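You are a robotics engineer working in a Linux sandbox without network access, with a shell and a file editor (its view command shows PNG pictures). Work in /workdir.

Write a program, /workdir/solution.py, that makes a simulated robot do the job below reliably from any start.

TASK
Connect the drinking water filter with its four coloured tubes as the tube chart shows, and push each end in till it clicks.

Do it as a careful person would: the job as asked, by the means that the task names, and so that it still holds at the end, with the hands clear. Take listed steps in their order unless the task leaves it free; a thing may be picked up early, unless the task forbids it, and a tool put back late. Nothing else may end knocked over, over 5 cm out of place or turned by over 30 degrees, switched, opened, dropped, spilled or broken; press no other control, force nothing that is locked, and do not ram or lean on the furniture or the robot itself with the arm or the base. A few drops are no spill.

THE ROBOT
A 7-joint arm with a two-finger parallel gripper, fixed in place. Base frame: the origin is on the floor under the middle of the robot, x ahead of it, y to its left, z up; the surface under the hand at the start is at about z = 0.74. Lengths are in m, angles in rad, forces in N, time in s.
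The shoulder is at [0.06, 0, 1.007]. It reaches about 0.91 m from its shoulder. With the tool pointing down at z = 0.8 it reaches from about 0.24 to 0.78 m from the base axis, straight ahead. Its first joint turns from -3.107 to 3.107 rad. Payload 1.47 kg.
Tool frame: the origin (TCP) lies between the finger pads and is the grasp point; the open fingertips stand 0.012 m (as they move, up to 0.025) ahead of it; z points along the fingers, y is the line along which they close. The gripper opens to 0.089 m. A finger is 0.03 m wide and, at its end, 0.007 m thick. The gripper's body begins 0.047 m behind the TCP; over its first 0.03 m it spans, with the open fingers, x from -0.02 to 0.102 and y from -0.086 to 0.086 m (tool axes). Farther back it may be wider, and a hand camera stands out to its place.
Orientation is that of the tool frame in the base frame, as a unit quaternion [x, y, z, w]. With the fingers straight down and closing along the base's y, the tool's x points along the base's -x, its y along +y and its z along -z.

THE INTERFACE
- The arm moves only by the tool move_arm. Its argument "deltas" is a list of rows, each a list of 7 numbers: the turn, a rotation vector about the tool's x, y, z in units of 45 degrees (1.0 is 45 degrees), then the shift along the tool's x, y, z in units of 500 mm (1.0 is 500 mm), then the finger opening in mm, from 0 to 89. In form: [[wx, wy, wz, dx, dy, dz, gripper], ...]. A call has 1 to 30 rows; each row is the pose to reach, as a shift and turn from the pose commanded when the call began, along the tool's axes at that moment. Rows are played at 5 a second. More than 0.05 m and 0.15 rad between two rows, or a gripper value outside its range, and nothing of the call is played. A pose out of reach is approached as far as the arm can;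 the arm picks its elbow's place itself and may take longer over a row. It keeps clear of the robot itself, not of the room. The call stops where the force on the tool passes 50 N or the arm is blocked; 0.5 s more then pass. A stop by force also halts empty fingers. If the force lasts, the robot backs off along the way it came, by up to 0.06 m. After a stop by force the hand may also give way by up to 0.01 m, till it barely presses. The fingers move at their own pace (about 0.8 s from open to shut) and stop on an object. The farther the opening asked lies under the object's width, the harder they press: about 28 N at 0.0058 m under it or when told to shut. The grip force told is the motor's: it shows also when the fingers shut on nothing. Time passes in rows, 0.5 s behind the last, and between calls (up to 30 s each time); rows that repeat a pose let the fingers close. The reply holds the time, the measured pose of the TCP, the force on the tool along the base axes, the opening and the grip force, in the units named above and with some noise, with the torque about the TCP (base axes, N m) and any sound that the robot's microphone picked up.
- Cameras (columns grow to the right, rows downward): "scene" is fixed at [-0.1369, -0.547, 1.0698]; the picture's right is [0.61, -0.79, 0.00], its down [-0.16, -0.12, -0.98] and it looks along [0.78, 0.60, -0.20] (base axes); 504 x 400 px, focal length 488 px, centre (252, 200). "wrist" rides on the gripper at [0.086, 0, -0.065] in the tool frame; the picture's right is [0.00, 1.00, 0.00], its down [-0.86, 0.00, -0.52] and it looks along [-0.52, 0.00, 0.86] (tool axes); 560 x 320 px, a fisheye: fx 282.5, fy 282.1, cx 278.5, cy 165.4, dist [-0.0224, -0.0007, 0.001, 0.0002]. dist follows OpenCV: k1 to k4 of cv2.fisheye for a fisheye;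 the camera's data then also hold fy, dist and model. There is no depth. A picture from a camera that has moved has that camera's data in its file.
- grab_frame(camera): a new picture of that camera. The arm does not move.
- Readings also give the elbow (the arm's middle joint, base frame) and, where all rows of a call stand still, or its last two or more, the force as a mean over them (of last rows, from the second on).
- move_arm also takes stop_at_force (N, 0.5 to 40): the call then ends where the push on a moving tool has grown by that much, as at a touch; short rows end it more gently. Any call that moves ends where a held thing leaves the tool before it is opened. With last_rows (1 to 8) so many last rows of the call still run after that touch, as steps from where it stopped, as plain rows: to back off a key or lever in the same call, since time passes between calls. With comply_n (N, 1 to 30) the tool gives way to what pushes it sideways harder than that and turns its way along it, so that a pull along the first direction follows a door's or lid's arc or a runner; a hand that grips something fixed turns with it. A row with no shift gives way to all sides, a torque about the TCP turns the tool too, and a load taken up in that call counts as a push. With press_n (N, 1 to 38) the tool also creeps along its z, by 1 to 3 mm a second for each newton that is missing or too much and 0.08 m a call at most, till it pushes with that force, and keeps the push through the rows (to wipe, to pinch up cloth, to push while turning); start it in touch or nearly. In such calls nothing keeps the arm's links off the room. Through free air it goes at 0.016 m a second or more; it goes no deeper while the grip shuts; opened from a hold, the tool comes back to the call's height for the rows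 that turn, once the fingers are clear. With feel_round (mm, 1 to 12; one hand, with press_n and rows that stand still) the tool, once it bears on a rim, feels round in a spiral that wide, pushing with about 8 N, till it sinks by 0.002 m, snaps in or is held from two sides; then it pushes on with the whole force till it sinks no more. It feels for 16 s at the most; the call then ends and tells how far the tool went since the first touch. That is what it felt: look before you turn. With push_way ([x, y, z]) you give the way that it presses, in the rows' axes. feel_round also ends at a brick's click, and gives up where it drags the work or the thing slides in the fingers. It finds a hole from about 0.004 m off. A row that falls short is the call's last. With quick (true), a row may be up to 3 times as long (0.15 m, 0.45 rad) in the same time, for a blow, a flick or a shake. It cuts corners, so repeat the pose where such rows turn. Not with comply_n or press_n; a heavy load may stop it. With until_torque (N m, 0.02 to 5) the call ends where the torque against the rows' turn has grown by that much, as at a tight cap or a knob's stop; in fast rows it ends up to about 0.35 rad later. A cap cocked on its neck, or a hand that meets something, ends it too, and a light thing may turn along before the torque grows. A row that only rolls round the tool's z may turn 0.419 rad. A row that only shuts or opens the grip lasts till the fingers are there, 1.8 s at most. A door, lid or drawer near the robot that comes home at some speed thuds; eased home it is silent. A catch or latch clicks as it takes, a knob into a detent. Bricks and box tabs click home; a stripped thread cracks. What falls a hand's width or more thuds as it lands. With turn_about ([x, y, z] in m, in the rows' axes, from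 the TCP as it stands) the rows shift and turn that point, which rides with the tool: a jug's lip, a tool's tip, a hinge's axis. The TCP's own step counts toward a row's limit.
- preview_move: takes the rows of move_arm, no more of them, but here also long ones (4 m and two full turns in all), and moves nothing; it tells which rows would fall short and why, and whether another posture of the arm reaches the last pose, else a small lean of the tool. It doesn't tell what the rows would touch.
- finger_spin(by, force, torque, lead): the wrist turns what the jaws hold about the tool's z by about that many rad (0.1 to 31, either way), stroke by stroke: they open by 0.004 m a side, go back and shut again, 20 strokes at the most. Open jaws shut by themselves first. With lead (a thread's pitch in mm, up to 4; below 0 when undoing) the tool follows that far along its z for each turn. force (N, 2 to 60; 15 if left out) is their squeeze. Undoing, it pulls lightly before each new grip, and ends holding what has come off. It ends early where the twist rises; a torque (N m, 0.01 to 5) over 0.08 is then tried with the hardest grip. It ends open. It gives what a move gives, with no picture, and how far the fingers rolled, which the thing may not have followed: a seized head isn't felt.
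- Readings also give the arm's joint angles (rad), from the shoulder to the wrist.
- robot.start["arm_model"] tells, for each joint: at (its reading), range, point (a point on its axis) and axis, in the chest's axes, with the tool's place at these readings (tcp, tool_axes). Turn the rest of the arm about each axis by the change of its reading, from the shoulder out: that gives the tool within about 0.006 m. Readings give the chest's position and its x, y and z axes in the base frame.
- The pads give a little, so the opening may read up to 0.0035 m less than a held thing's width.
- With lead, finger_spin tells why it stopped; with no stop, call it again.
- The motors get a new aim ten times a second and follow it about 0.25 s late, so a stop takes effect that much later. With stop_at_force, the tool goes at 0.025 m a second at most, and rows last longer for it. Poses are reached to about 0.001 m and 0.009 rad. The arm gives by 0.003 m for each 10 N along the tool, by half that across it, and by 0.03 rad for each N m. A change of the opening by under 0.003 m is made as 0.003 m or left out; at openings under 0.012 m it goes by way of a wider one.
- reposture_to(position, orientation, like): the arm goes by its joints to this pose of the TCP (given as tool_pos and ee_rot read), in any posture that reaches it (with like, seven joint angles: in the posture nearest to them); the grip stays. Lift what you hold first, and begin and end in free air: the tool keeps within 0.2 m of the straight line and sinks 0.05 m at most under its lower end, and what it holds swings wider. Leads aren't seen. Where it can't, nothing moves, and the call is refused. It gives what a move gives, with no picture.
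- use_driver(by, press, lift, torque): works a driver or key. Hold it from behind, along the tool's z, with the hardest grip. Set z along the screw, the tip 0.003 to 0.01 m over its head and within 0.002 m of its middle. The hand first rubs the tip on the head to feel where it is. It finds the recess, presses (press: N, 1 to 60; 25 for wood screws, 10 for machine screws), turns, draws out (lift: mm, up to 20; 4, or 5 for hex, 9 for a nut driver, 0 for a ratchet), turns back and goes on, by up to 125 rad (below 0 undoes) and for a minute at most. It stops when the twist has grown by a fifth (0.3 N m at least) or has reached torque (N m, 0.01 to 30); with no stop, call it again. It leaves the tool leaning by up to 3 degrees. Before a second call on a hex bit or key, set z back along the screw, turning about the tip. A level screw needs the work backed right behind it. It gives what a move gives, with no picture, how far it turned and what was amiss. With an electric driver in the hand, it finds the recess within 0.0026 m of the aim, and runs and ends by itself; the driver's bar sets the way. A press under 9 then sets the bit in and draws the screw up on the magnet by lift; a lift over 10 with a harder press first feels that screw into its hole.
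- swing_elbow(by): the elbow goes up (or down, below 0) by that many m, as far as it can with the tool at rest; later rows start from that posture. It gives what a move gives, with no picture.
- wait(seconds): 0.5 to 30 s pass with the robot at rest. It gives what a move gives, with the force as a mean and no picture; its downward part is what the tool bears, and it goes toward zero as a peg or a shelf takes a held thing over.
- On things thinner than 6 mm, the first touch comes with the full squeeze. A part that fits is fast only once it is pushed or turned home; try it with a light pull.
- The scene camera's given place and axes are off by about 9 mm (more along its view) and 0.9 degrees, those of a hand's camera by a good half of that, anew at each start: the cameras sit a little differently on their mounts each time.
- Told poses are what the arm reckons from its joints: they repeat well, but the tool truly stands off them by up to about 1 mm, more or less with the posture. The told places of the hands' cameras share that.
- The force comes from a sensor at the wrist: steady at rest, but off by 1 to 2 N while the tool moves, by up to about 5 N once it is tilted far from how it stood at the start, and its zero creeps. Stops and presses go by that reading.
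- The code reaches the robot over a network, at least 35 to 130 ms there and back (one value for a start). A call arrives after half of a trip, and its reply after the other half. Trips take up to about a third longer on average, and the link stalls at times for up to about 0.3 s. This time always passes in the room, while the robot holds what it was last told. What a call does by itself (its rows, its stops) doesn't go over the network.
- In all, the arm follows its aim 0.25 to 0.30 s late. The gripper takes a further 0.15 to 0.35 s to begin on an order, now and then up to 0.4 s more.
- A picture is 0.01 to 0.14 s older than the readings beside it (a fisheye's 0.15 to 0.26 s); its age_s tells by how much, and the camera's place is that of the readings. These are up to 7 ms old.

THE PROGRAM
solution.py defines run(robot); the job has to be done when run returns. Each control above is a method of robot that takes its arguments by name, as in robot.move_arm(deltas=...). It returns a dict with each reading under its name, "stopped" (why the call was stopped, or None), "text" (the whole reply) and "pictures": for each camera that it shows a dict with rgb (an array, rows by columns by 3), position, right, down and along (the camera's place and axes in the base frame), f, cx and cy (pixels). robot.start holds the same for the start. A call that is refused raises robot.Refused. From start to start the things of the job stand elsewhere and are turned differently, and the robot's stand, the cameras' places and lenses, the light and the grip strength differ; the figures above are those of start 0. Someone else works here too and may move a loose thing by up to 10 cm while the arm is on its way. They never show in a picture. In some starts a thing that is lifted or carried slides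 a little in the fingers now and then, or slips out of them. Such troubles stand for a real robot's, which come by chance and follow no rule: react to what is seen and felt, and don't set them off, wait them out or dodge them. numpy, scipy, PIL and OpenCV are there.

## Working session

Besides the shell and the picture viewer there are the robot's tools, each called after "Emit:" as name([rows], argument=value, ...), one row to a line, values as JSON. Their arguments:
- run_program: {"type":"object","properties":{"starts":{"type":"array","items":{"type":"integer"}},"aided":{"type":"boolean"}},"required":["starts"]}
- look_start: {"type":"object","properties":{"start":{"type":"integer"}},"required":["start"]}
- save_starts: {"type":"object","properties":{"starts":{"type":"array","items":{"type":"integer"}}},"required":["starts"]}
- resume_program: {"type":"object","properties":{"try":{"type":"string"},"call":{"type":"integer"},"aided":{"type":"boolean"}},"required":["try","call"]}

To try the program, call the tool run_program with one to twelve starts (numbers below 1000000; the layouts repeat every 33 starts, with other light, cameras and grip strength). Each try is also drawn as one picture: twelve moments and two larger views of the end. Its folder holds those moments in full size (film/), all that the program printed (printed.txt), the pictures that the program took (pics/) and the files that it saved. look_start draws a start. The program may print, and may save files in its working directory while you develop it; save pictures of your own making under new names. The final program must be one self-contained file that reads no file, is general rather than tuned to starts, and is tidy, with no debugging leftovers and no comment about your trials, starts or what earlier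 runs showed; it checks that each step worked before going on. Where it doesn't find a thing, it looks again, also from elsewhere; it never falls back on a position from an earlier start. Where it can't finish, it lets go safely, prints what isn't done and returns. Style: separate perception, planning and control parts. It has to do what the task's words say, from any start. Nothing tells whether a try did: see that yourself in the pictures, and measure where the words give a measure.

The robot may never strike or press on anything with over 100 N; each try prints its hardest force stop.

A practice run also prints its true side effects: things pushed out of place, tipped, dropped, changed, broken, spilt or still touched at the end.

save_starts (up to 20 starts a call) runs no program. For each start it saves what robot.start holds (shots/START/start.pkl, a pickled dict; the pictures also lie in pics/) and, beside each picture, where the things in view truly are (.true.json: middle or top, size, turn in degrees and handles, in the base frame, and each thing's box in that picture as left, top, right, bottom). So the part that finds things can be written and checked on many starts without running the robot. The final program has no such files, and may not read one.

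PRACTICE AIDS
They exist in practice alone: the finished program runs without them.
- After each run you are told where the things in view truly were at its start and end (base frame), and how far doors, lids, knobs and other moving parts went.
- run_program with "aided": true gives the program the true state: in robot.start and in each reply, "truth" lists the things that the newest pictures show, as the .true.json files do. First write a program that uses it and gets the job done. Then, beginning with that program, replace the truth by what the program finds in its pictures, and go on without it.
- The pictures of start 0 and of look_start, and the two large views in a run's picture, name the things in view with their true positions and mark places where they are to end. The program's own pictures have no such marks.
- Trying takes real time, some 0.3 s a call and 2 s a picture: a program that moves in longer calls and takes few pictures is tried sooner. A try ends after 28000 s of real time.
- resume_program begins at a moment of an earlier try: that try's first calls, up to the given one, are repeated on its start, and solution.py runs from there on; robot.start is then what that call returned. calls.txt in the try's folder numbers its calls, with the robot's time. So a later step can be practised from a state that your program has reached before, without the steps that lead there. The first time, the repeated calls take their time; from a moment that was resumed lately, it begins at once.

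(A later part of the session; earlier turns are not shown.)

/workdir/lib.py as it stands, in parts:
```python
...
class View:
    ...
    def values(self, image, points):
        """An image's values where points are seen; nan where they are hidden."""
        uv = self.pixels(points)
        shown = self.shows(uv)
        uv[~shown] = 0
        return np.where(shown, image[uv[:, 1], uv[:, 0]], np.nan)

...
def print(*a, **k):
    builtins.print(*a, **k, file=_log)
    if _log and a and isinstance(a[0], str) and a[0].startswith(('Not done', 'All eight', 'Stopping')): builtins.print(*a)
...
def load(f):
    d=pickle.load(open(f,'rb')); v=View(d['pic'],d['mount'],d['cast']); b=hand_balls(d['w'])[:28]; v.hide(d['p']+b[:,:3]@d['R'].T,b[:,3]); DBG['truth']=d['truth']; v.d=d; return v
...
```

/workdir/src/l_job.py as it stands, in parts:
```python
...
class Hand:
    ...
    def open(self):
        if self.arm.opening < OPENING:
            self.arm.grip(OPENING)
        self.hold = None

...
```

```bash
cd /workdir && cat src/l_job.py
```

```text
class Trouble(Exception):
    """A step did not work out."""


class Eyes:
    """Takes pictures with the hand camera."""

    def __init__(self, arm):
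        self.arm, self.mount, self.cast = arm, np.zeros(6), np.ones(3)

    def look(self):
        reply = self.arm.robot.grab_frame(camera="wrist")
        dbg_pic(self.arm, reply, self.mount, self.cast)  #DBG
        view = View(reply["pictures"]["wrist"], self.mount, self.cast)
        fingers = hand_balls(self.arm.width)[:FINGERS]
        view.hide(self.arm.pose.at(fingers[:, :3]), fingers[:, 3])
        return view

    def look_from(self, pose, room=None, plugs=()):
        """A view from a pose, with the sleeves of some plugs blanked out."""
        if room:
            self.arm.travel(pose, room)
        else:
            self.arm.play(through(self.arm.aim, pose) + [pose] * 2)
        view = self.look()
        view.hide(np.reshape([plug.middle for plug in plugs], (-1, 3)), [SLEEVE_RADIUS] * len(plugs))
        return view

    def overviews(self, room=None):
        """Views from high over the places where the filter may stand."""
        for x, y in ((0.6, 0.03), (0.55, 0.2), (0.55, -0.15), (0.45, 0.0)):
            azimuth = np.copysign(2.45, self.arm.aim.angles[0])
            yield self.look_from(viewpoint([x, y, TABLE_Z + PORT_HEIGHT], 0.34, azimuth, 0.26).in_reach(), room)

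    def survey(self):
        """Calibrate the camera on the filter; gives the filter's pose and the views taken."""
        for overview in self.overviews():
            rough = search_filter(overview)
            if rough is None:
                continue
            way, views = np.sign(self.arm.aim.angles[0]), [overview]
            for y, distance, azimuth, tilt in SURVEY:
                target = rough.to_base([0.0, way * y, PORT_HEIGHT])
                views.append(self.look_from(viewpoint(target, distance, way * np.radians(azimuth), np.radians(tilt)).in_reach()))
            fitted = calibrate(views, rough)
            if fitted:
                self.mount, filter_ = fitted
                self.cast = white_balance(views[3], filter_)
                for view in views:
                    view.cast = self.cast
                return filter_, views
        raise Trouble("the filter was not found")

    def follow_filter(self, scene):
        """Find the filter again, in case it has been moved."""
        for view in self.overviews(scene.room()):
            rough = search_filter(view, scene.filter.table_z)
            fits = [refit_filter([view], guess, (0.015, 0.006, 0.003)) for guess in (scene.filter, rough) if guess]
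            fitted, rings = max(fits, key=lambda fit: fit[1])
            print(" follow", [(f.pose.round(3), n) for f, n in fits])  #DBG
            if rings >= 2:
                return scene.move_filter(fitted)
            if rough:
                return scene.move_filter(rough) if np.linalg.norm(rough.pose[:2] - scene.filter.pose[:2]) > 0.015 else None


class Hand:
    """Grips, carries and pushes in tube ends."""

    def __init__(self, arm):
        self.arm, self.hold, self.width, self.trail, self.unloaded = arm, None, 0.0, [], arm.wrench

    def end(self):
        return self.hold.end(self.arm.pose)

    def close_on(self, end, pose, approach, widths):
        over = pose.shifted(approach * 0.025)
        if not self.arm.feel(self.arm.aim.towards(over) + over.towards(pose, 0.01) + [pose], 5):
            raise Trouble("something is in the fingers' way")
        hold = Hold.taken(self.arm.pose, end)
        self.arm.grip(0.0)
        if not widths[0] < self.arm.width < widths[1]:
            raise Trouble("the fingers have not caught it")
        self.hold, self.width, self.trail = hold, self.arm.width, [pose]

    def open(self):
        if self.arm.opening < OPENING:
            self.arm.grip(OPENING)
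        self.hold = None

    def check(self):
        if self.arm.width < self.width - 0.004 or "left the tool" in self.arm.reply["text"]:
            self.hold = None
            raise Trouble("it slipped out of the fingers")

    def carry(self, poses, careful=False):
        done = self.arm.feel(poses, 5) if careful else self.arm.play(poses)
        self.trail += poses if done else poses[:self.arm.reached(poses)]
        self.check()
        if not done:
            raise Trouble("it is caught on the way")

    def draw_back(self):
        """Take the open fingers off whatever is between them."""
        self.open()
        self.trail = []
        away = self.arm.aim.backed(0.09)
        self.arm.feel(through(self.arm.aim, away.in_reach()) + [away.in_reach()])

    def put_back(self):
        """Return what is held to where it was taken, and draw back."""
        if self.hold:
            way = [self.arm.aim] + self.trail[::-1]
            low = next(i for i, pose in enumerate(way) if pose.distance(way[-1]) < 0.15)
            if self.arm.play(way[1:low]):
                self.arm.feel(way[low:], 5)
        self.draw_back()

    def height_over(self, top):
        print("   h", ((self.end().shoulder - top) * 1000).round(1))  #DBG
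        return self.end().shoulder[2] - top[2]

    def find_hole(self, top, azimuth):
        """Set the stem into a port's hole."""
        for offset in (0.0, 0.007, -0.007):
            above = self.hold.upright(top + offset * heading(azimuth) + UP * (STEM_LENGTH + 0.007), azimuth)
            self.carry(self.arm.aim.towards(above, 0.02))
            self.unloaded = self.arm.settled_wrench()
            touched = not self.arm.go(above.shifted(-UP * 0.021), step=0.002, stop_at_force=3)
            self.check()
            if touched and not self.arm.clicks and self.height_over(top) > 0.0135:
                self.arm.play([self.arm.aim] * 3, press_n=13, feel_round=6, push_way=(-self.arm.aim.frame[2]).tolist())
            if self.arm.clicks or touched and 0.0025 < self.height_over(top) <= 0.0135:
                return
            self.arm.go(self.arm.aim.shifted(UP * (0.023 - self.height_over(top))), step=0.01)
        raise Trouble("the port's hole was not found")

    def load(self, point):
        """The force on the hand, and its moment about a point."""
        force, torque = self.arm.wrench - self.unloaded
        return force, torque + np.cross(self.arm.pose.position - point, force)

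    def push(self, top, lowest, limit):
        """Push down ever harder, twisting to and fro against the friction, till the click, a height or a force."""
        stem = top - UP * 0.005
        for twist in (0.07, *[-0.14, 0.14] * 9):
            force, moment = self.load(stem)
            print("   push %.1f" % (self.height_over(top) * 1000), force.round(1), moment.round(2), np.degrees(self.arm.pose.angles).round(1))  #DBG
            if self.arm.clicks or self.height_over(top) < lowest or force[2] > limit:
                break
            aim = straight_push(self.arm.aim, stem, force, moment, 0.0 if np.hypot(*force[:2]) > 3.5 else 3.0)
            if not self.arm.go(aim.turned(UP * twist, stem), step=0.0025, rest=1):
                break
        self.arm.go(self.arm.pose)
        self.open()

    def seat(self, top, azimuth, lean):
        """Push an end that stands in a port: with a fresh grip, then with the fingertips on the back of its sleeve."""
        self.hold = Hold.planned(lean, 0.011)
        self.arm.go(self.hold.upright(top + UP * 0.008, azimuth), step=0.01)
        self.unloaded = self.arm.settled_wrench()
        self.arm.grip(0.0)
        self.push(top, 0.001, 34)
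        if not self.arm.clicks:
            self.hold = Hold.pressing(lean)
            above = self.hold.upright(top + UP * (SLEEVE_LENGTH + STEM_LENGTH + 0.003), azimuth)
            self.arm.go(above, step=0.01)
            self.unloaded = self.arm.settled_wrench()
            self.arm.grip(0.01)
            if not self.arm.go(above.shifted(-UP * 0.022), step=0.002, stop_at_force=3):
                self.push(top, SLEEVE_LENGTH - 0.001, 29)
            self.open()

    def insert(self, top, azimuth):
        lean, self.arm.clicks = self.hold.lean, 0
        self.find_hole(top, azimuth)
        self.push(top, 0.001, 34)
        if not self.arm.clicks:
            self.seat(top, azimuth, lean)


class Job:
    """Connects the tubes one after the other."""

    def __init__(self, robot):
        self.arm = Arm(robot)
        self.eyes, self.hand = Eyes(self.arm), Hand(self.arm)
        self.scene, self.failed = None, []

    def run(self):
        self.arm.opening = OPENING
        filter_, views = self.eyes.survey()
        self.scene = Scene(filter_)
        self.scene.note(views)
        for tube in TUBES:
            self.scene.places[tube] = likely_places(views, tube.colour, self.scene.room(), self.scene.free)[:2]
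        self.connect_all()

    def connect_all(self):
        for _ in range(ROUNDS):
            for tube in TUBES:
                self.connect(tube)
            self.inspect()
            if not self.undone():
                break

    def undone(self):
        home = self.scene.plugged - self.scene.proud if self.scene else ()
        return [f"{tube.colour} tube in {port}" for tube in TUBES for port in tube.ports if port not in home]

    def park(self):
        self.hand.open()
        if self.scene:
            self.arm.travel(station_over(self.arm.aim), self.scene.room())

    def connect(self, tube):
        """Do whatever a tube still needs; after trouble, look again and go on from what is found."""
        for _ in range(ATTEMPTS):
            try:
                dbg_state(self)  #DBG
                for port in self.scene.proud.intersection(tube.ports):
                    self.press_again(tube, port)
                if not self.scene.plugs(tube):
                    self.plug_first(tube)
                    dbg_state(self)  #DBG
                if len(self.scene.plugs(tube)) == 1:
                    self.plug_second(tube)
                return
            except Trouble as trouble:
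                print(f"The {tube.colour} tube: {trouble}.")
                if self.hand.trail and not self.hand.hold:
                    self.scene.places[tube] = [[*self.arm.pose.position[:2], TABLE_Z + 0.02]] + self.scene.places[tube][:1]
                self.hand.put_back()
                self.eyes.follow_filter(self.scene)

    def places_to_look(self, tube):
        """Where a tube's loose ends may be: first the known places, then what a scan of the table shows."""
        known = list(np.array(self.scene.places[tube]))
        for plug in self.scene.plugs(tube):
            known = [self.scene.hanging[tube].middle] * 2 + [plug.shoulder + 0.07 * heading(a) - 0.02 * UP for a in (0, 3.1, 1.6, 4.7)]
        yield from known
        last = known[0][:2] if known else self.arm.aim.position[:2]
        for x, y in sorted(SCAN, key=lambda place: np.linalg.norm(place - last)):
            pose = viewpoint([x, y, TABLE_Z], 0.36, azimuth_of((x, y)), 0.1).in_reach()
            room = self.scene.room()
            yield from likely_places([self.eyes.look_from(pose, room)], tube.colour, room, self.scene.free)[:2]

    def locate(self, tube):
        """A tube's loose ends, from as many views as it takes."""
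        plugs, views = self.scene.plugs(tube), []
        for place in self.places_to_look(tube):
            for _ in range(2):
                room = self.scene.room()
                poses = plan_views(place, self.arm.aim, room, 0.85 if plugs else 0.35, [unit(view.place - place) for view in views])
                views = views[-4:] + [self.eyes.look_from(pose, room, plugs) for pose in poses]
                ends = find_ends(views, tube.colour, self.scene.free)[:2 - len(plugs)] if poses else []
                for end in ends: dbg_end(end, tube.colour, "found%d" % len(end.views))  #DBG
                if poses:
                    self.scene.note(views[-2:])
                if not ends or ends[0].match > 0.75 and min(np.linalg.norm(view.place - ends[0].middle) for view in ends[0].views) < 0.3:
                    break
                place = ends[0].middle
            if ends:
                levels = [room.floor(end.middle) + LYING_HEIGHT for end in ends]
                return [fit_end(end.views, end, tube.colour, level) if lies_flat(end, level) else end for end, level in zip(ends, levels)]
        return []

    def take(self, tube, grasp, room):
        """Grip an end, after a last look at it from close by."""
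        self.failed.append(grasp.pose)
        above = grasp.pose.shifted(grasp.approach * APPROACH)
        view = self.eyes.look_from(above, room, self.scene.plugs(tube))
        if self.arm.pose.distance(above) > 0.02:
            raise Trouble("the hand does not get to it")
        end, level = grasp.end, room.floor(grasp.end.middle) + LYING_HEIGHT
        end = fit_end([view], end, tube.colour, level) if lies_flat(end, level) else fit_end(end.views + [view], end, tube.colour)
        dbg_end(end, tube.colour, "take")  #DBG
        if overlap(end, patch_of(view, end, tube.colour)) < 0.5 or np.linalg.norm(end.middle - grasp.end.middle) > 0.008:
            raise Trouble("the end is not where it was")
        self.hand.close_on(end, grasp.hold.on(end, grasp.side, grasp.pose.angles[0]), grasp.approach, SLEEVE_WIDTHS)
        self.dbg_held(tube)  #DBG

    def take_piece(self, grasp, room):
        """Grip a lying tube somewhere between its ends, with the fingertips just over the table."""
        self.failed.append(grasp.pose)
        if not self.arm.travel(grasp.pose.shifted(grasp.approach * APPROACH), room):
            raise Trouble("it is out of reach")
        self.hand.close_on(grasp.end, grasp.pose.shifted(-UP * 0.0015), grasp.approach, TUBE_WIDTHS)

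    def dbg_held(self, tube, view=None):  #DBG
        view = view or self.eyes.look()  #DBG
        dbg_end(self.hand.end(), tube.colour, "held")  #DBG
        fit_held(view, tube.colour, self.hand.end(), self.arm.pose.frame @ self.hand.hold.back)  #DBG

    def lift(self, tube, pitch):
        end = self.hand.end()
        over = end.middle - 0.06 * end.axis
        over[2] = CARRY_Z
        path = lift_path(self.hand.hold, self.arm.aim, over, pitch)
        self.scene.lying[tube] = np.zeros((0, 3))
        self.hand.carry(path + path[-1:] * 2, careful=True)

    def move_tube(self, tube, ends, room):
        """Lay a tube down in front of the filter, where it is easy to take."""
        grasp = plan_move(ends, room, self.failed)
        piece = None if grasp and grasp.cost < 4 else plan_piece(self.scene.lying[tube], room.adding(ends), self.failed)
        print(" move", [g and (round(g.cost, 1), round(np.degrees(g.hold.lean)), np.degrees(g.pose.angles).round(), g.pose.position.round(3)) for g in (grasp, piece)])  #DBG
        if piece and (grasp is None or piece.cost + 2 < grasp.cost):
            self.take_piece(piece, room)
        elif grasp:
            self.take(tube, grasp, room)
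        else:
            raise Trouble("no part of it can be taken")
        self.lift(tube, 0.0)
        self.lay_down(tube, room)

    def lay_down(self, tube, room):
        hold = self.hand.hold
        first, last = plan_lay_down(self.arm.aim, room)
        angles = [azimuth_of(last - first), np.pi / 2 - hold.lean]
        print(" lay", first, last)  #DBG
        above = Pose.holding(hold.shoulder, [*first[:2], CARRY_Z], [angles[0], 0.0])
        low, down = (Pose.holding(hold.shoulder, last + UP * height, angles) for height in (0.02, 0.0015))
        self.hand.carry(carry_path(hold, self.arm.aim, above, self.scene.filter))
        self.hand.carry([pose.in_reach() for pose in above.towards(low, 0.025)])
        self.arm.go(down, step=0.005, stop_at_force=4)
        self.hand.open()
        self.hand.trail = []
        self.arm.go(self.arm.aim.shifted(UP * 0.06))
        self.scene.places[tube] = [last - 0.02 * heading(angles[0])]

    def plug_first(self, tube):
        for moves in range(3):
            ends = self.locate(tube)
            if ends:
                self.scene.places[tube] = [np.mean([end.middle for end in ends], axis=0)]
            room = self.scene.room(without=tube)
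            planner = FirstPlanner(tube, room)
            plan = plan_first(ends, self.scene.lying[tube], room, planner, self.failed)
            if plan: print(" plan %.1f %.1f lean %.0f" % (plan[0], plan[1].cost, np.degrees(plan[1].hold.lean)), np.degrees(plan[1].pose.angles).round(), plan[2])  #DBG
            if plan and plan[0] < 9 + 10 * moves:
                break
            self.move_tube(tube, ends, room)
        else:
            raise Trouble("no end lies well enough to be taken")
        _, grasp, side = plan
        self.take(tube, grasp, room)
        self.lift(tube, HOVER_PITCH)
        view = self.eyes.look()
        self.dbg_held(tube, view)  #DBG
        side = hanging_side(view, tube, self.hand.end(), self.arm.pose.angles[0], room) or side
        _, port, azimuth = planner.best(self.hand.hold, side)
        print(" first", port, round(np.degrees(azimuth)), side)  #DBG
        hover = Pose.holding(self.hand.hold.shoulder, self.scene.filter.port(port) + UP * 0.12, [azimuth, HOVER_PITCH])
        self.hand.carry(carry_path(self.hand.hold, self.arm.aim, hover, self.scene.filter) + [hover] * 3)
        self.scene.hanging[tube] = hanging_end(tube, self.scene.filter.port(port), hanging_azimuth(azimuth, side), room)
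        self.insert(tube, port, azimuth)

    def plug_second(self, tube):
        ends = self.locate(tube)
        if not ends:
            raise Trouble("its free end was not found")
        (plug,), (port,) = self.scene.plugs(tube), set(tube.ports) - self.scene.plugged
        self.scene.hanging[tube], top = ends[0], self.scene.filter.port(port)
        swing = plan_second(tube, ends[0], plug, top, self.scene.room(without=tube), self.failed)
        if swing is None:
            raise Trouble("its free end cannot be reached")
        print(" second %s %.1f %.1f lean %.0f" % (port, swing.cost, swing.grasp.cost, np.degrees(swing.grasp.hold.lean)), np.degrees(swing.grasp.pose.angles).round(), "round %.0f to %.0f" % (np.degrees(swing.around), np.degrees(swing.azimuth)))  #DBG
        self.take(tube, swing.grasp, self.scene.room())
        path = through(self.arm.aim, *swing_path(self.hand.hold, self.arm.aim, plug, top, swing))
        self.hand.carry(path + path[-1:] * 3, careful=True)
        self.insert(tube, port, swing.azimuth)

    def aim_at(self, port, view):
        """The top of a port, from a view close over it."""
        fitted, rings = refit_filter([view], self.scene.filter, (0.008, 0.003))
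        pixel = find_ring(view, fitted.port(port), 0.003)
        print(" aim", rings, ((fitted.pose - self.scene.filter.pose) * 1000).round(1), pixel is not None and ((view.on_level(pixel, fitted.pose[2]) - self.scene.filter.port(port)) * 1000).round(1))  #DBG
        if pixel is None and rings < 2:
            raise Trouble("its port is not where it was")
        if rings >= 3:
            self.scene.move_filter(fitted)
        return fitted.port(port) if pixel is None else view.on_level(pixel, fitted.pose[2])

    def insert(self, tube, port, azimuth):
        view = self.eyes.look()
        self.dbg_held(tube, view)  #DBG
        top = self.aim_at(port, view)
        self.hand.insert(top, azimuth)
        self.confirm(tube, port, top)
        self.failed.clear()

    def press_again(self, tube, port):
        top, room, hold = self.scene.filter.port(port), self.scene.room(without=tube), Hold.planned(0.6, 0.011)
        azimuth = AZIMUTHS[np.argmin(insertion_costs(hold, top, room) + self.scene.crowding(tube, top))]
        if not self.arm.travel(hold.upright(top + UP * 0.008, azimuth).backed(0.06), self.scene.room()):
            raise Trouble(f"the hand does not get to {port}")
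        self.arm.clicks = 0
        self.hand.seat(top, azimuth, hold.lean)
        self.confirm(tube, port, top)

    def confirm(self, tube, port, top):
        """Draw back from a port and make sure that the end sits in it."""
        self.hand.draw_back()
        height = plug_height(self.eyes.look(), tube.colour, top)
        print(" PLUGGED", tube.colour, port, self.arm.clicks, height)  #DBG
        dbg_end(End(top, -UP), tube.colour, "plug")  #DBG
        self.scene.record(port, 0.0 if self.arm.clicks else height)
        if port not in self.scene.plugged - self.scene.proud:
            self.scene.places[tube] = [top - UP * 0.05]
            raise Trouble(f"it has not clicked home in {port}")

    def inspect(self):
        """Look at the plugs from both ends of the filter, and take back those that are not home."""
        for side in (1, -1) if self.arm.aim.position[1] > self.scene.filter.pose[1] else (-1, 1):
            views = [self.eyes.look_from(pose, self.scene.room()) for pose in inspection_views(self.scene.room(), side)]
            for tube in TUBES:
                for port in self.scene.plugged.intersection(tube.ports):
                    height = standing_height(views, tube.colour, self.scene.filter.port(port)) if PORTS[port][1] * side > 0 else None
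                    if PORTS[port][1] * side > 0: print(" inspect", port, height)  #DBG
                    if height is not None:
                        self.scene.record(port, height)


def run(robot):
    job = Job(robot)
    try:
        job.run()
    except (Trouble, robot.Refused) as trouble:
        print(f"Stopping: {trouble}.")
        job.hand.put_back()
    job.park()
    print("Not done: " + ", ".join(job.undone()) if job.undone() else "All eight ends are home.")
```

```bash
cd /workdir && cat dev/dbg.py build.sh mklib.sh ed.py && cat dev/e8.py && cat mock.py && cat ins.py hang.py lg.py pn.py
```

```text
import pickle, sys
np.set_printoptions(suppress=True, precision=4, linewidth=200)
DBG = {"n": 0, "truth": None}
import builtins, os
_log = None if sys.argv[0].endswith('.py') and os.path.exists('mklib.sh') or sys.argv[0] in ('-', '-c') and os.path.exists('mklib.sh') else open('log.txt', 'w', buffering=1)
def print(*a, **k):
    builtins.print(*a, **k, file=_log)
    if _log and a and isinstance(a[0], str) and a[0].startswith(('Not done', 'All eight', 'Stopping')): builtins.print(*a)
def dbg_move(s, goal):
    r = s.reply
    if r['t'] > 1300: raise RuntimeError('dev time cap')
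    extra = [l for l in r['text'].split('\n') if l.split(':')[0] not in ('t','mean force','tool_pos','ee_rot','contact_force','ft_torque','gripper_width','grip_force','joint angles','elbow','chest position','chest axes',"joints allow a turn about the tool's z of")]
    print('   t=%.1f' % r['t'], s.pose.position.round(4), np.degrees(s.pose.angles).round().astype(int), 'err', ((s.pose.position - goal.position) * 1000).round(1), 'F', r['contact_force'], 'T', r['ft_torque'], 'w', r['gripper_width'], 'q', np.round(r['joint angles'], 1), 'el %.2f' % r['elbow'][2], *extra)
def dbg_state(job):
    DBG['states'] = DBG.get('states', 0) + 1
    sc = job.scene
    print(' STATE', DBG['states'], 'call', DBG.get('calls'))
    pickle.dump(dict(mount=job.eyes.mount, cast=job.eyes.cast, pose=sc.filter.pose, plugged=sc.plugged, places={t.colour: p for t, p in sc.places.items()}, hanging={t.colour: (e.shoulder, e.axis) for t, e in sc.hanging.items()}, az=job.arm.aim.angles[0]), open('state%02d.pk' % DBG['states'], 'wb'))
def dbg_pic(arm, reply, mount, cast, name=None, cam='wrist'):
    f = sys._getframe(2)
    while f.f_code.co_name in ('look_from', '<listcomp>'): f = f.f_back
    name = name or f.f_code.co_name
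    print('   pic', DBG['n'] + 1, name, *[l for l in reply['text'].split('\n') if 'heard' in l]); DBG['n'] += 1; DBG['truth'] = reply.get('truth')
    pickle.dump({'pic': dict(reply['pictures'][cam]), 'p': arm.pose.position, 'R': arm.pose.frame, 'truth': reply.get('truth'), 'w': arm.width, 'mount': mount, 'cast': cast}, open('%03d_%s_%s.pkl' % (DBG['n'], name, cam), 'wb'))
def dbg_end(e, col, tag=''):
    T = [t for t in DBG['truth'] or [] if t['name'] == col + ' tube end']
    c = e.shoulder - 0.0054 * e.axis
    s = ''
    if T:
        t = min(T, key=lambda t: np.linalg.norm(t['centre'] - c)); s = 'err %s true yaw %s tilt %s' % (np.round((c - t['centre']) * 1000, 1), t.get('yaw'), t.get('tilt'))
    print(' END', tag, col, 'm%.2f' % e.match, e.shoulder.round(4), 'az+90 %.0f' % np.degrees(wrap(np.arctan2(e.axis[1], e.axis[0]) + np.pi / 2)), 'tilt %.1f' % np.degrees(np.arccos(-e.axis[2])), s)
#!/bin/sh
# build.sh [extra.py] : development build
cat src/[a-k]_*.py dev/dbg.py src/l_job.py $1 > solution.py
cat src/a_head.py src/b_view.py src/c_filter.py src/d_colour.py src/e_ends.py src/g_geom.py src/h_room.py src/i_plan.py dev/dbg.py > lib.py
cat >> lib.py <<'F'
def load(f):
    d=pickle.load(open(f,'rb')); v=View(d['pic'],d['mount'],d['cast']); b=hand_balls(d['w'])[:28]; v.hide(d['p']+b[:,:3]@d['R'].T,b[:,3]); DBG['truth']=d['truth']; v.d=d; return v
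def near(p,d): return lambda q:(np.linalg.norm(q-p,axis=1)<d)&(q[:,2]>0.742)
def overlay(views,ends,col,out='viz/a.png',half=40,k=4):
    rows=[]
    for e in ends:
        row=[]
        for v in views:
            c=v.project(e.middle).astype(int); uv=(np.mgrid[0:2*half*k,0:2*half*k].transpose(2,1,0)+0.5)/k-0.5-half+c
            im=cv2.remap(v.rgb[...,::-1].copy(),*uv.astype(np.float32).transpose(2,0,1),cv2.INTER_CUBIC); im=(255*(im/255.)**0.7).astype(np.uint8)
            sh=cv2.remap(v.share(col),*uv.astype(np.float32).transpose(2,0,1),cv2.INTER_LINEAR)
            m=draw_end(e,v.place,v.ray(uv.reshape(-1,2)),1e-5)[0].reshape(uv.shape[:2])
            for mm,cc in((sh,(255,0,255)),(m,(255,255,0))): cv2.drawContours(im,cv2.findContours((mm>0.5).astype(np.uint8),cv2.RETR_LIST,cv2.CHAIN_APPROX_NONE)[0],-1,cc,1)
            row.append(im)
        rows.append(np.hstack(row))
    cv2.imwrite(out,np.vstack(rows))
F
def edit(p,*pairs):
    p='src/'+p+'.py' if '.' not in p else p
    s=open(p).read()
    for a,b in pairs:
        if isinstance(a,tuple):
            i=s.index(a[0]); j=s.index(a[1],i) if a[1] else len(s); s=s[:i]+b+s[j:]
        else:
            assert s.count(a)==1,(p,a,s.count(a)); s=s.replace(a,b)
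    open(p,'w').write(s)

class Done(Exception): pass
def exp_insert(self, tube, port, azimuth):
    hold, top = self.hand.hold, self.scene.filter.port(port)
    side = 1 if wrap(azimuth_of(self.scene.hanging[tube].shoulder - top) - azimuth) < 0 else -1
    way = heading(azimuth - side * np.radians(115))
    for s in (0.05, 0.10, 0.15):
        high = Pose.holding(hold.shoulder, top + s * way + UP * 0.23, [azimuth, HOVER_PITCH]).in_reach()
        self.arm.go(self.arm.aim.shifted(UP * max(high.position[2] - self.arm.aim.position[2], 0)).in_reach())
        self.arm.go(high, rest=3)
        hover = Pose.holding(hold.shoulder, top + s * way + UP * 0.12, [azimuth, HOVER_PITCH]).in_reach()
        low = hold.upright(top + s * way + UP * 0.03, azimuth).in_reach()
        self.arm.go(hover, step=0.02)
        self.arm.go(low, step=0.01)
        self.arm.go(hold.upright(top + UP * 0.025, azimuth), step=0.008)
        res = []
        for k in range(2):
            r = self.arm.robot.grab_frame(camera="scene"); dbg_pic(self.arm, r, np.zeros(6), np.ones(3), 'land', 'scene'); T = r['truth']
            r = self.arm.robot.grab_frame(camera="wrist"); dbg_pic(self.arm, r, self.eyes.mount, self.eyes.cast, 'land'); T = T + r['truth']
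            T = [t for t in T if t['name'] == tube.colour + ' tube end' and t['centre'][2] < 0.825]
            if T:
                v = np.array(T[-1]['centre']) - top
                res.append('r%3.0f a%4.0f dz%4.0f t%2d' % (np.hypot(*v[:2]) * 1000, np.degrees(wrap(azimuth_of(v) - azimuth)), v[2] * 1000, T[-1]['tilt']))
            if k == 0: self.arm.robot.wait(seconds=8)
        builtins.print('LAND', tube.colour, port, round(np.degrees(azimuth)), side, s, res)
    self.arm.go(self.arm.aim.shifted(UP * 0.2).in_reach())
    raise Done
Job.insert = exp_insert
def run(robot):
    job = Job(robot)
    job.connect_all = lambda: None
    job.run()
    for tube in TUBES[:2]:
        try:
            job.plug_first(tube)
        except Done:
            pass
        except Trouble as t:
            builtins.print(t)
        job.hand.put_back()
import sys,json,pickle,io,contextlib,time,numpy as np
from scipy.spatial.transform import Rotation as Ro
import solution as S, kin
from solution import *
class Refused(Exception): pass
class Bot:
    Refused=Refused
    def __init__(s,n,log):
        s.st=pickle.load(open(f'shots/{n}/start.pkl','rb')); s.q=np.array(s.st['joint angles']); s.t=0; s.w=0.088; s.log=log; s.calls=0; s.pics=0
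        x,R,_,_=kin.fk(s.q); s.cmd=(x,R); s.start=s.reply(''); s.job=None
    def reply(s,text,stopped=None):
        x,R,_,P=kin.fk(s.q)
        return dict(t=s.t,tool_pos=x,ee_rot=Ro.from_matrix(R).as_quat(),contact_force=[0,0,0],ft_torque=[0,0,0],gripper_width=s.w,grip_force=0,stopped=stopped,text=text,elbow=P[3],**{'joint angles':s.q.copy()})
    def step(s,x,R):
        q=s.q
        for i in range(6):
            p,F,J,_=kin.fk(q); e=np.r_[x-p,cv2.Rodrigues(R@F.T)[0].ravel()]
            if np.abs(e).max()<2e-4: break
            W=np.ones(7)
            for k in range(3):
                dq=(W[:,None]*J.T)@np.linalg.solve(J@(W[:,None]*J.T)+1e-5*np.eye(6),e)*(0.5 if i==0 else 1)
                bad=(q+dq<kin.LIM[:,0])|(q+dq>kin.LIM[:,1])
                if not (bad&(W>0)).any(): break
                W[bad]=0
            q=np.clip(q+dq,kin.LIM[:,0],kin.LIM[:,1])
        s.q=q; p,F,J,P=kin.fk(q)
        return np.linalg.norm(x-p)<0.003 and np.linalg.norm(cv2.Rodrigues(R@F.T)[0])<0.04,P
    def move_arm(s,deltas,stop_at_force=None,**o):
        x0,R0=s.cmd; s.calls+=1; s.t+=0.7; px,pR=x0,R0; poses=[]; text=''
        for r in deltas:
            x=x0+R0@np.array(r[3:6])*0.5; R=R0@turn(np.array(r[:3])*np.pi/4)
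            d=np.linalg.norm(x-px); assert d<0.0501 and np.linalg.norm(cv2.Rodrigues(R@pR.T)[0])<0.151,('row too long',d)
            s.t+=max(0.2,d/0.025 if stop_at_force else 0); ok,P=s.step(x,R); px,pR=x,R; poses.append(Pose(x,hand_angles(R)))
            s.log.posture(s.q,P)
            if not ok:
                text='out of reach'; s.log.note('OOR q %s'%s.q.round(1)); px,pR=kin.fk(s.q)[:2]; break
        s.cmd=(px,pR); s.w=(0.006 if 'piece' in where(9) else 0.0167 if s.w>0.02 else s.w) if r[6]==0 else r[6]/1000; s.log.path(poses)
        return s.reply(text)
    def wait(s,seconds): s.t+=seconds; return s.reply('')
    def reposture_to(s,position,orientation,like):
        q0=s.q; s.q=np.array(like); x,R=np.array(position),Ro.from_quat(orientation).as_matrix(); p,F,_,_=kin.fk(s.q)
        for k in np.linspace(0.1,1,10): s.step(p+(x-p)*k,turn(cv2.Rodrigues(R@F.T)[0].ravel()*k)@F)
        s.cmd=(x,R); s.t+=1+np.abs(s.q-q0).max()/0.8; s.calls+=1; s.log.reps+=1
        return s.reply('')
def where(k=2):
    f=sys._getframe(1); n=[]
    while f:
        if f.f_code.co_filename.endswith('solution.py') and f.f_code.co_name not in('play','go','feel','follow','carry','look_from','<listcomp>','run','connect','connect_all','grip'): n.append(f.f_code.co_name)
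        f=f.f_back
    return '/'.join(n[::-1][:k])
class Log:
    def __init__(s): s.notes={}; s.reps=0; s.job=None; s.tube=''
    def note(s,t,key=None,val=0):
        k=(s.tube,where(),key or t[:3])
        if k not in s.notes or val>s.notes[k][0]: s.notes[k]=(val,t)
    def posture(s,q,P):
        m=np.minimum(q-kin.LIM[:,0],kin.LIM[:,1]-q)
        if m.min()<0.02: s.note('limit q%d'%(m.argmin()+1))
        if P[3][2]<1.0: s.note('elbow %.2f'%P[3][2],val=-P[3][2])
    def path(s,poses):
        j=s.job
        if not j or not j.scene: return
        w=where(); own=next((t for t in TUBES if t.colour==s.tube),None)
        room=j.scene.room(without=own if j.arm.opening==0 or 'insert' in w else None); so,sf=room.gaps(poses)
        if so[:,PADS:].min()<0.002 or so.min()<-0.003 and 'take' not in w: s.note('solid %.0f'%(so.min()*1000),val=-so.min())
        if sf.min()<-0.002 and 'first/take' not in w and 'move_tube' not in w and 'first/lift' not in w: s.note('soft %.0f ball %d'%(sf.min()*1000,sf.min(0).argmin()),'soft',val=-sf.min())
def trial(n,seed=0,verbose=False):
    rng=np.random.default_rng(seed*100+n); log=Log(); bot=Bot(n,log); T={}
    for c in('scene','wrist'):
        for t in json.load(open(f'shots/{n}/pics/000_{c}.true.json'))['things']: T[(t['name'],tuple(t['centre']))]=t
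    T=list(T.values()); f=[t for t in T if 'filter' in t['name']]
    if not f: return
    F=Filter([*f[0]['centre'][:2],0.8163,np.radians(f[0]['yaw']+90)])
    ends={t.colour:[End(np.r_[e['centre'][:2],0.7474]+heading(np.radians(e['yaw']-90))*0.0054,heading(np.radians(e['yaw']-90))) for e in T if e['name']==t.colour+' tube end'] for t in TUBES}
    job=Job(bot); log.job=job
    class V: 
        def __init__(s): s.place=job.arm.pose.at(CAMERA_AT)
        def hide(s,*a): pass
    def look(self): bot.pics+=1; return V()
    Eyes.look=look; S.search_filter=lambda v:F; S.calibrate=lambda v,r:(np.zeros(6),F); S.white_balance=lambda v,f:1
    S.likely_places=lambda v,c,r,a:[np.mean([e.middle for e in ends[c]],0)]
    def note(self,views):
        for t in TUBES:
            if not self.plugs(t): self.lying[t]=np.concatenate([arch(*ends[t.colour],t.length)+rng.normal(size=3)*[.001,.001,0] for _ in range(4)]+[np.linspace(e.shoulder,e.shoulder-0.03*e.axis,8) for e in ends[t.colour]])
    Scene.note=note
    def find(views,c,a):
        t=next(t for t in TUBES if t.colour==c)
        if job.scene.plugs(t):
            p=job.scene.plugs(t)[0]; h=job.scene.hanging[t]; e=hanging_end(t,p.shoulder,azimuth_of(h.shoulder-p.shoulder)+rng.normal()*0.25,job.scene.room()); R=[e]
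        else: R=ends[c]
        for e in R: e.match=0.85; e.views=views
        return R
    S.find_ends=find; S.fit_end=lambda v,e,c,l=None:e; S.overlap=lambda e,p:1; S.patch_of=lambda *a:0; S.colour_near=lambda *a:0; S.plug_height=S.standing_height=lambda *a:0.0; S.refit_filter=lambda v,g,r:(F,5); S.search_filter=lambda v,z=0:F
    S.dbg_end=S.dbg_move=S.dbg_state=lambda *a,**k:0; Job.dbg_held=lambda *a:0; S.fit_held=lambda v,c,e,a:e
    Job.aim_at=lambda self,port,view:F.port(port)
    def find_hole(self,top,az): self.arm.go(self.hold.upright(top+UP*0.02,az)); self.arm.go(self.hold.upright(top,az)); bot.t+=15; self.arm.clicks=1
    Hand.find_hole=find_hole
    def lay(self,tube,room):
        h=self.hand.hold; ORIG['lay'](self,tube,room); e=h.end(self.arm.pose); e=End(np.r_[e.shoulder[:2],0.7474],e.axis*[1,1,0])
        ends[tube.colour]=[e,End(e.shoulder+np.cross(UP,e.axis)*0.044*rng.choice([-1,1]),e.axis)]
    Job.lay_down=lay
    def connect(self,tube): log.tube=tube.colour; print('\n   ',tube.colour[0],end=' '); ORIG['connect'](self,tube)
    Job.connect=connect
    out=io.StringIO(); t0=time.time()
    with contextlib.redirect_stdout(out): job.run(); job.park()
    if verbose=='s':
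        import re
        txt=out.getvalue(); L=[]
        parts=re.split(r'\n    ([rygb]) ',txt); L=list(zip(parts[1::2],parts[2::2]))
        o=[]
        for c,seg in L:
            p=re.findall(r'plan ([\d.]+) ([\d.]+)',seg); sc=re.findall(r'second [A-Z ]+ ([\d.]+)',seg); fi=re.findall(r'first ([A-Z ]+) (-?\d+)',seg)
            if p or sc: o.append('%s%s %s %s/%s%s'%(c,'m'*seg.count(' move '),''.join(w[0] for w in fi[-1][0].split())+fi[-1][1] if fi else '', '%.0f'%(float(p[-1][0])-float(p[-1][1])) if p else '', '%.0f'%float(sc[-1]) if sc else 'X','!'*seg.count('tube:')))
        soft={}
        for k,(v,t) in log.notes.items():
            if k[2]=="soft": soft[k[0][0]]=max(soft.get(k[0][0],0),round(v*1000))
        print('%2d %.2f %5.2f t%4.0f d%d'%(n,*F.pose[:2],bot.t,len(job.scene.plugged)),' | '.join(o),soft,[t[:9] for k,(v,t) in log.notes.items() if k[2]!='soft'],flush=True); return
    print('==',n,'F',F.pose[:2],'t %.0f calls %d pics %d reps %d done %d cpu %.0f'%(bot.t,bot.calls,bot.pics,log.reps,len(job.scene.plugged),time.time()-t0))
    txt=out.getvalue()
    if verbose:
        import re
        txt=re.sub(r' +(areas|PLUGGED|inspect|h|push|reposture)\b.*\n','',txt); print(re.sub(' +',' ',txt.replace('\n   ','@').replace('\n',' |')).replace('@','\n  ').strip('\n'))
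    else:
        for l in txt.split('\n'):
            if 'tube:' in l or ' move' in l: print('   ',l.strip())
    for k,(v,t) in log.notes.items(): print('    !',k[0],k[1],t)
ORIG=dict(lay=Job.lay_down,connect=Job.connect)
if __name__=='__main__':
    import os
    if os.environ.get('ORDER'): S.TUBES=TUBES=tuple(next(t for t in TUBES if t.colour[0]==c) for c in os.environ['ORDER'])
    if os.environ.get('SWAY'): S.ARCH_SWAY=float(os.environ['SWAY'])
    for n in sys.argv[2:]: trial(int(n),verbose={'v':True,'q':False,'s':'s'}[sys.argv[1]])
import sys,glob,re
for f in sorted(glob.glob(f'runs/{sys.argv[1]}*/log.txt')):
    L=open(f).read().split('\n'); out=[]
    for i,l in enumerate(L):
        if re.match(r'\s+pic \d+ insert',l):
            m=re.search(r'held (\w+).*?tilt ([\d.]+) err \[(.*?)\].*tilt (\d+)',L[i+1])
            seg=[]
            for k in L[i:]:
                seg.append(k)
                if 'PLUGGED' in k or 'tube:' in k: break
            hs=[re.findall(r'[-\d.]+',k)[2] for k in seg if k.startswith('   h ')]
            ps=[k for k in seg if k.startswith('   push')]
            fr=sum('first touch' in k for k in seg)
            w=re.findall(r' w ([\d.]+)','\n'.join(seg))[0]
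            if m: out.append('%s%+.0f h%s%s n%d%s'%(m[1][0],float(m[4])-float(m[2]),hs[0] if hs else '-','F'*fr,len(ps),'' if re.search(r'PLUGGED \w+ [A-Z ]+ [1-9]',seg[-1]) else ' FAIL'))
    print(f.split('/')[1],' | '.join(out))
import sys,glob,pickle,re,numpy as np
from lib import *
for r in sorted(sum([glob.glob(f'runs/{a}*') for a in sys.argv[1:]],[])):
    fs=sorted(glob.glob(r+'/*.pkl')); txt=open(r+'/log.txt').read()
    for i,f in enumerate(fs[:-3]):
        if 'plug_first' in f and 'insert' in fs[i+1]:
            n=int(f.split('/')[-1][:3]); m=re.search(r'pic %d plug_first.*?held (\w+).*?first ([A-Z ]+) (-?\d+) (-?\d)'%n,txt,re.S)
            col=m[1]
            if col in('red','blue'): continue
            out=[]
            for k in (0,1,2,3,4):
                d=pickle.load(open(fs[i+k],'rb')); T=[t for t in d['truth'] if t['name']==col+' tube end']
                az=hand_angles(d['R'])[0]
                if k<2:
                    held=min(T,key=lambda t:np.linalg.norm(t['centre']-d['p']))['centre']; az0=az
                    T=[t for t in T if t['centre']!=held]
                else: T=[t for t in T if abs(t['centre'][2]-0.822)>0.003]
                if k==2: held=[*held[:2],0.822]
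                if T:
                    v=np.array(T[0]['centre'])-held; out.append('r%3.0f a%4.0f dz%4.0f t%2d'%(np.hypot(*v[:2])*1000,np.degrees(wrap(azimuth_of(v)-az0)),v[2]*1000,T[0]['tilt']))
                else: out.append('-'*21)
            print(r[5:].ljust(11),col[0],m[2][:8].ljust(8),m[3].rjust(4),m[4].rjust(2),'|',' | '.join(out[:2]+[next((o for o in out[2:] if o[0]=='r'),'-')]))
import sys,re
# lg.py run [t0 t1 [n]] : without times only the notes; with times everything, compactly (n: notes only)
f=sys.argv[1]; import glob; f=sorted(glob.glob(f'runs/{f}/log.txt') or glob.glob(f'runs/{f}*/log.txt'))[0]
t0,t1=(float(sys.argv[2]),float(sys.argv[3])) if len(sys.argv)>2 else (0,1e9)
notes=len(sys.argv)!=4
t=0; n=0; pic=0
for l in open(f):
    l=re.sub(r'np.float64|array','',re.sub(r' +',' ',l.rstrip())); l=re.sub(r'stops so far: \d+, the hardest at \d+ N','',l).replace('[ ','[').replace(' ]',']')
    l=l.replace('the force on the tool changed by as much as was asked; the commanded pose now lies on the row\'s line, as far along as the tool got','TOUCH').replace('; the commanded pose is now the measured one','').replace('out of reach, approached as far as the arm can: ','OOR ')
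    m=re.match(r' t=([\d.]+)',l)
    if m: t=float(m[1])
    if l.startswith(' pic'): pic=int(l.split()[1])
    if not t0<=t<=t1: continue
    if notes:
        if m and not re.search('OOR|limit|block|left|slip|thud|lost|50 N',l) or l.startswith((' h ',' pic',' plug ',' END plug',' STATE','search',' reposture',' push',' held',' END held',' END take',' follow',' stand',' aim',' lay')): continue
        if m: l=re.sub(r' err.* q ',' q ',l)
        l=re.sub(r' az\+90.*err',' e',l); l=re.sub(r' true yaw .* tilt',' tilt',l)
        print(('' if m else '%4.0f p%d'%(t,pic))+l[:170])
    else: print(re.sub(r' T \[.*?\]','',l)[:300])
import sys,glob,subprocess
# pn.py run cols scale n n n...
r=sys.argv[1]
subprocess.run(['python3','pk.py','viz/a.png',sys.argv[2],sys.argv[3]]+[glob.glob(f'runs/{r}/{int(n):03d}_*.pkl')[0] for n in sys.argv[4:]])
```

View /workdir/start0/pics/000_scene.png

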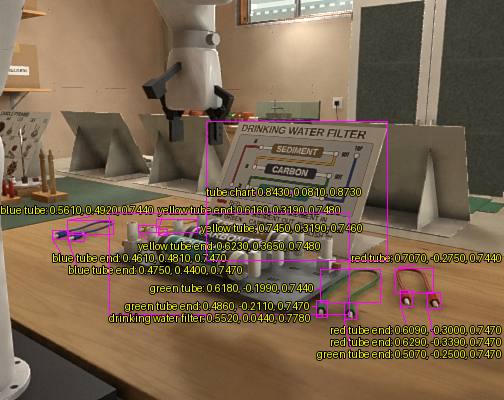

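```bash
cd /workdir && ls runs | tail -30; cat t20.py | head -40; python3 - <<'E'
import json
for n in (0,10,22,26):
    T={}
    for c in ('scene','wrist'):
        for t in json.load(open(f'shots/{n}/pics/000_{c}.true.json'))['things']: T[(t['name'],tuple(t['centre']))]=t
    print(n)
    for t in T.values(): print('  ',t['name'],t['centre'],t.get('size'),t.get('yaw'),t.get('tilt'))
E
```

```text
014_start1
014_start10
014_start12
015_start1
015_start10
015_start12
016_start1
016_start10
016_start12
016_start14
016_start3
016_start8
017_start0
017_start10
017_start12
017_start13
017_start16
017_start2
017_start20
017_start22
017_start26
017_start5
017_start7
017_start9
018_start10
018_start12
018_start13
018_start16
018_start20
018_start9
import sys,glob,pickle,cv2,numpy as np
from lib import *
ims=[]
for r in sys.argv[1:]:
    fs=sorted(glob.glob(f'runs/{r}/*_wrist.pkl')); D=[pickle.load(open(f,'rb')) for f in fs]
    mount=D[-1]['mount']
    xs,ys=np.arange(1.1,0.0,-0.004),np.arange(0.75,-0.75,-0.004); S=[]
    x,y=np.meshgrid(xs,ys,indexing='ij'); P=np.stack([x,y,np.full_like(x,0.74)],-1)
    for d in D[:70]:
        v=View(d['pic'],mount)
        if v.place[2]<0.93: continue
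        im=v.plan(xs,ys,0.74).astype(np.float32); uv=v.project(P)
        ok=(uv[...,0]>20)&(uv[...,0]<540)&(uv[...,1]>2)&((uv[...,1]<190)|(np.abs(uv[...,0]-280)>120)&(uv[...,1]<300))&(unit(v.place-P)[...,2]>0.35)
        im[~ok]=np.nan; S.append(im)
    M=np.nan_to_num(np.nanmedian(S,0)).astype(np.uint8)[...,::-1].copy()
    for X in (0.2,0.3,0.4): 
        i=int((1.1-X)/0.004); M[i,::4]=(255,0,255)
    for Y in (-0.5,0,0.5): M[::4,int((0.75-Y)/0.004)]=(255,0,255)
    cv2.putText(M,r,(3,14),0,0.5,(255,255,255),1); ims.append(M)
while len(ims)%4: ims.append(ims[0]*0)
cv2.imwrite('viz/a.png',np.vstack([np.hstack(ims[i:i+4]) for i in range(0,len(ims),4)]))
0
   red tube [0.707, -0.275, 0.744] None None None
   red tube end [0.609, -0.3, 0.747] [0.017, 0.015, 0.041] -63.0 90
   red tube end [0.629, -0.339, 0.747] [0.017, 0.015, 0.041] -63.0 90
   yellow tube [0.745, 0.319, 0.746] None None None
   yellow tube end [0.623, 0.365, 0.748] [0.017, 0.015, 0.041] -100.0 90
   yellow tube end [0.616, 0.319, 0.748] [0.017, 0.015, 0.041] -103.0 91
   green tube [0.618, -0.199, 0.744] None None None
   green tube end [0.486, -0.211, 0.747] [0.017, 0.015, 0.041] -61.0 90
   green tube end [0.507, -0.25, 0.747] [0.017, 0.015, 0.041] -61.0 90
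   blue tube [0.561, 0.492, 0.744] None None None
   blue tube end [0.461, 0.481, 0.747] [0.017, 0.015, 0.041] -71.0 90
   blue tube end [0.475, 0.44, 0.747] [0.017, 0.015, 0.041] -71.0 90
   drinking water filter [0.552, 0.044, 0.778] [0.43, 0.224, 0.076] -89.0 0
   tube chart [0.843, 0.081, 0.873] [0.42, 0.193, 0.265] -91.0 0
10
   red tube [0.741, -0.277, 0.747] None None None
   red tube end [0.66, -0.331, 0.748] [0.017, 0.015, 0.041] -44.0 88
   red tube end [0.671, -0.347, 0.748] [0.017, 0.015, 0.041] -56.0 90
   yellow tube [0.614, 0.421, 0.744] None None None
   yellow tube end [0.485, 0.405, 0.747] [0.017, 0.015, 0.041] -73.0 90
   yellow tube end [0.498, 0.363, 0.747] [0.017, 0.015, 0.041] -73.0 90
   green tube [0.667, -0.24, 0.744] None None None
   green tube end [0.554, -0.175, 0.747] [0.017, 0.015, 0.041] -111.0 90
   green tube end [0.541, -0.217, 0.747] [0.017, 0.015, 0.041] -110.0 90
   blue tube [0.613, 0.536, 0.744] None None None
   blue tube end [0.513, 0.533, 0.747] [0.017, 0.015, 0.041] -76.0 90
   blue tube end [0.524, 0.491, 0.747] [0.017, 0.015, 0.041] -76.0 90
   drinking water filter [0.629, 0.112, 0.778] [0.43, 0.224, 0.076] -90.0 0
22
   red tube [0.582, -0.344, 0.744] None None None
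   red tube end [0.482, -0.353, 0.747] [0.017, 0.015, 0.041] -72.0 90
   red tube end [0.495, -0.395, 0.747] [0.017, 0.015, 0.041] -72.0 90
   yellow tube [0.802, 0.214, 0.744] None None None
   yellow tube end [0.7, 0.244, 0.747] [0.017, 0.015, 0.041] -126.0 90
   yellow tube end [0.674, 0.209, 0.747] [0.017, 0.015, 0.041] -126.0 90
   green tube [0.571, -0.262, 0.755] None None None
   green tube end [0.45, -0.216, 0.747] [0.017, 0.015, 0.041] -97.0 89
   green tube end [0.446, -0.259, 0.747] [0.017, 0.015, 0.041] -97.0 90
   blue tube [0.54, 0.203, 0.744] None None None
   blue tube end [0.441, 0.224, 0.747] [0.017, 0.015, 0.041] -89.0 90
   blue tube end [0.442, 0.18, 0.747] [0.017, 0.015, 0.041] -89.0 90
   drinking water filter [0.61, -0.054, 0.778] [0.43, 0.224, 0.076] -92.0 0
26
   red tube [0.621, -0.292, 0.744] None None None
   red tube end [0.521, -0.3, 0.747] [0.017, 0.015, 0.041] -73.0 90
   red tube end [0.534, -0.342, 0.747] [0.017, 0.015, 0.041] -73.0 90
   yellow tube [0.71, 0.343, 0.744] None None None
   yellow tube end [0.581, 0.349, 0.747] [0.017, 0.015, 0.041] -83.0 90
   yellow tube end [0.586, 0.305, 0.747] [0.017, 0.015, 0.041] -83.0 90
   green tube [0.538, -0.169, 0.746] None None None
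   green tube end [0.437, -0.105, 0.747] [0.017, 0.015, 0.041] -73.0 90
   green tube end [0.45, -0.147, 0.747] [0.017, 0.015, 0.041] -72.0 90
   blue tube [0.675, 0.452, 0.744] None None None
   blue tube end [0.585, 0.496, 0.747] [0.017, 0.015, 0.041] -103.0 90
   blue tube end [0.575, 0.454, 0.747] [0.017, 0.015, 0.041] -103.0 90
   drinking water filter [0.657, 0.049, 0.778] [0.43, 0.224, 0.076] -88.0 0
```

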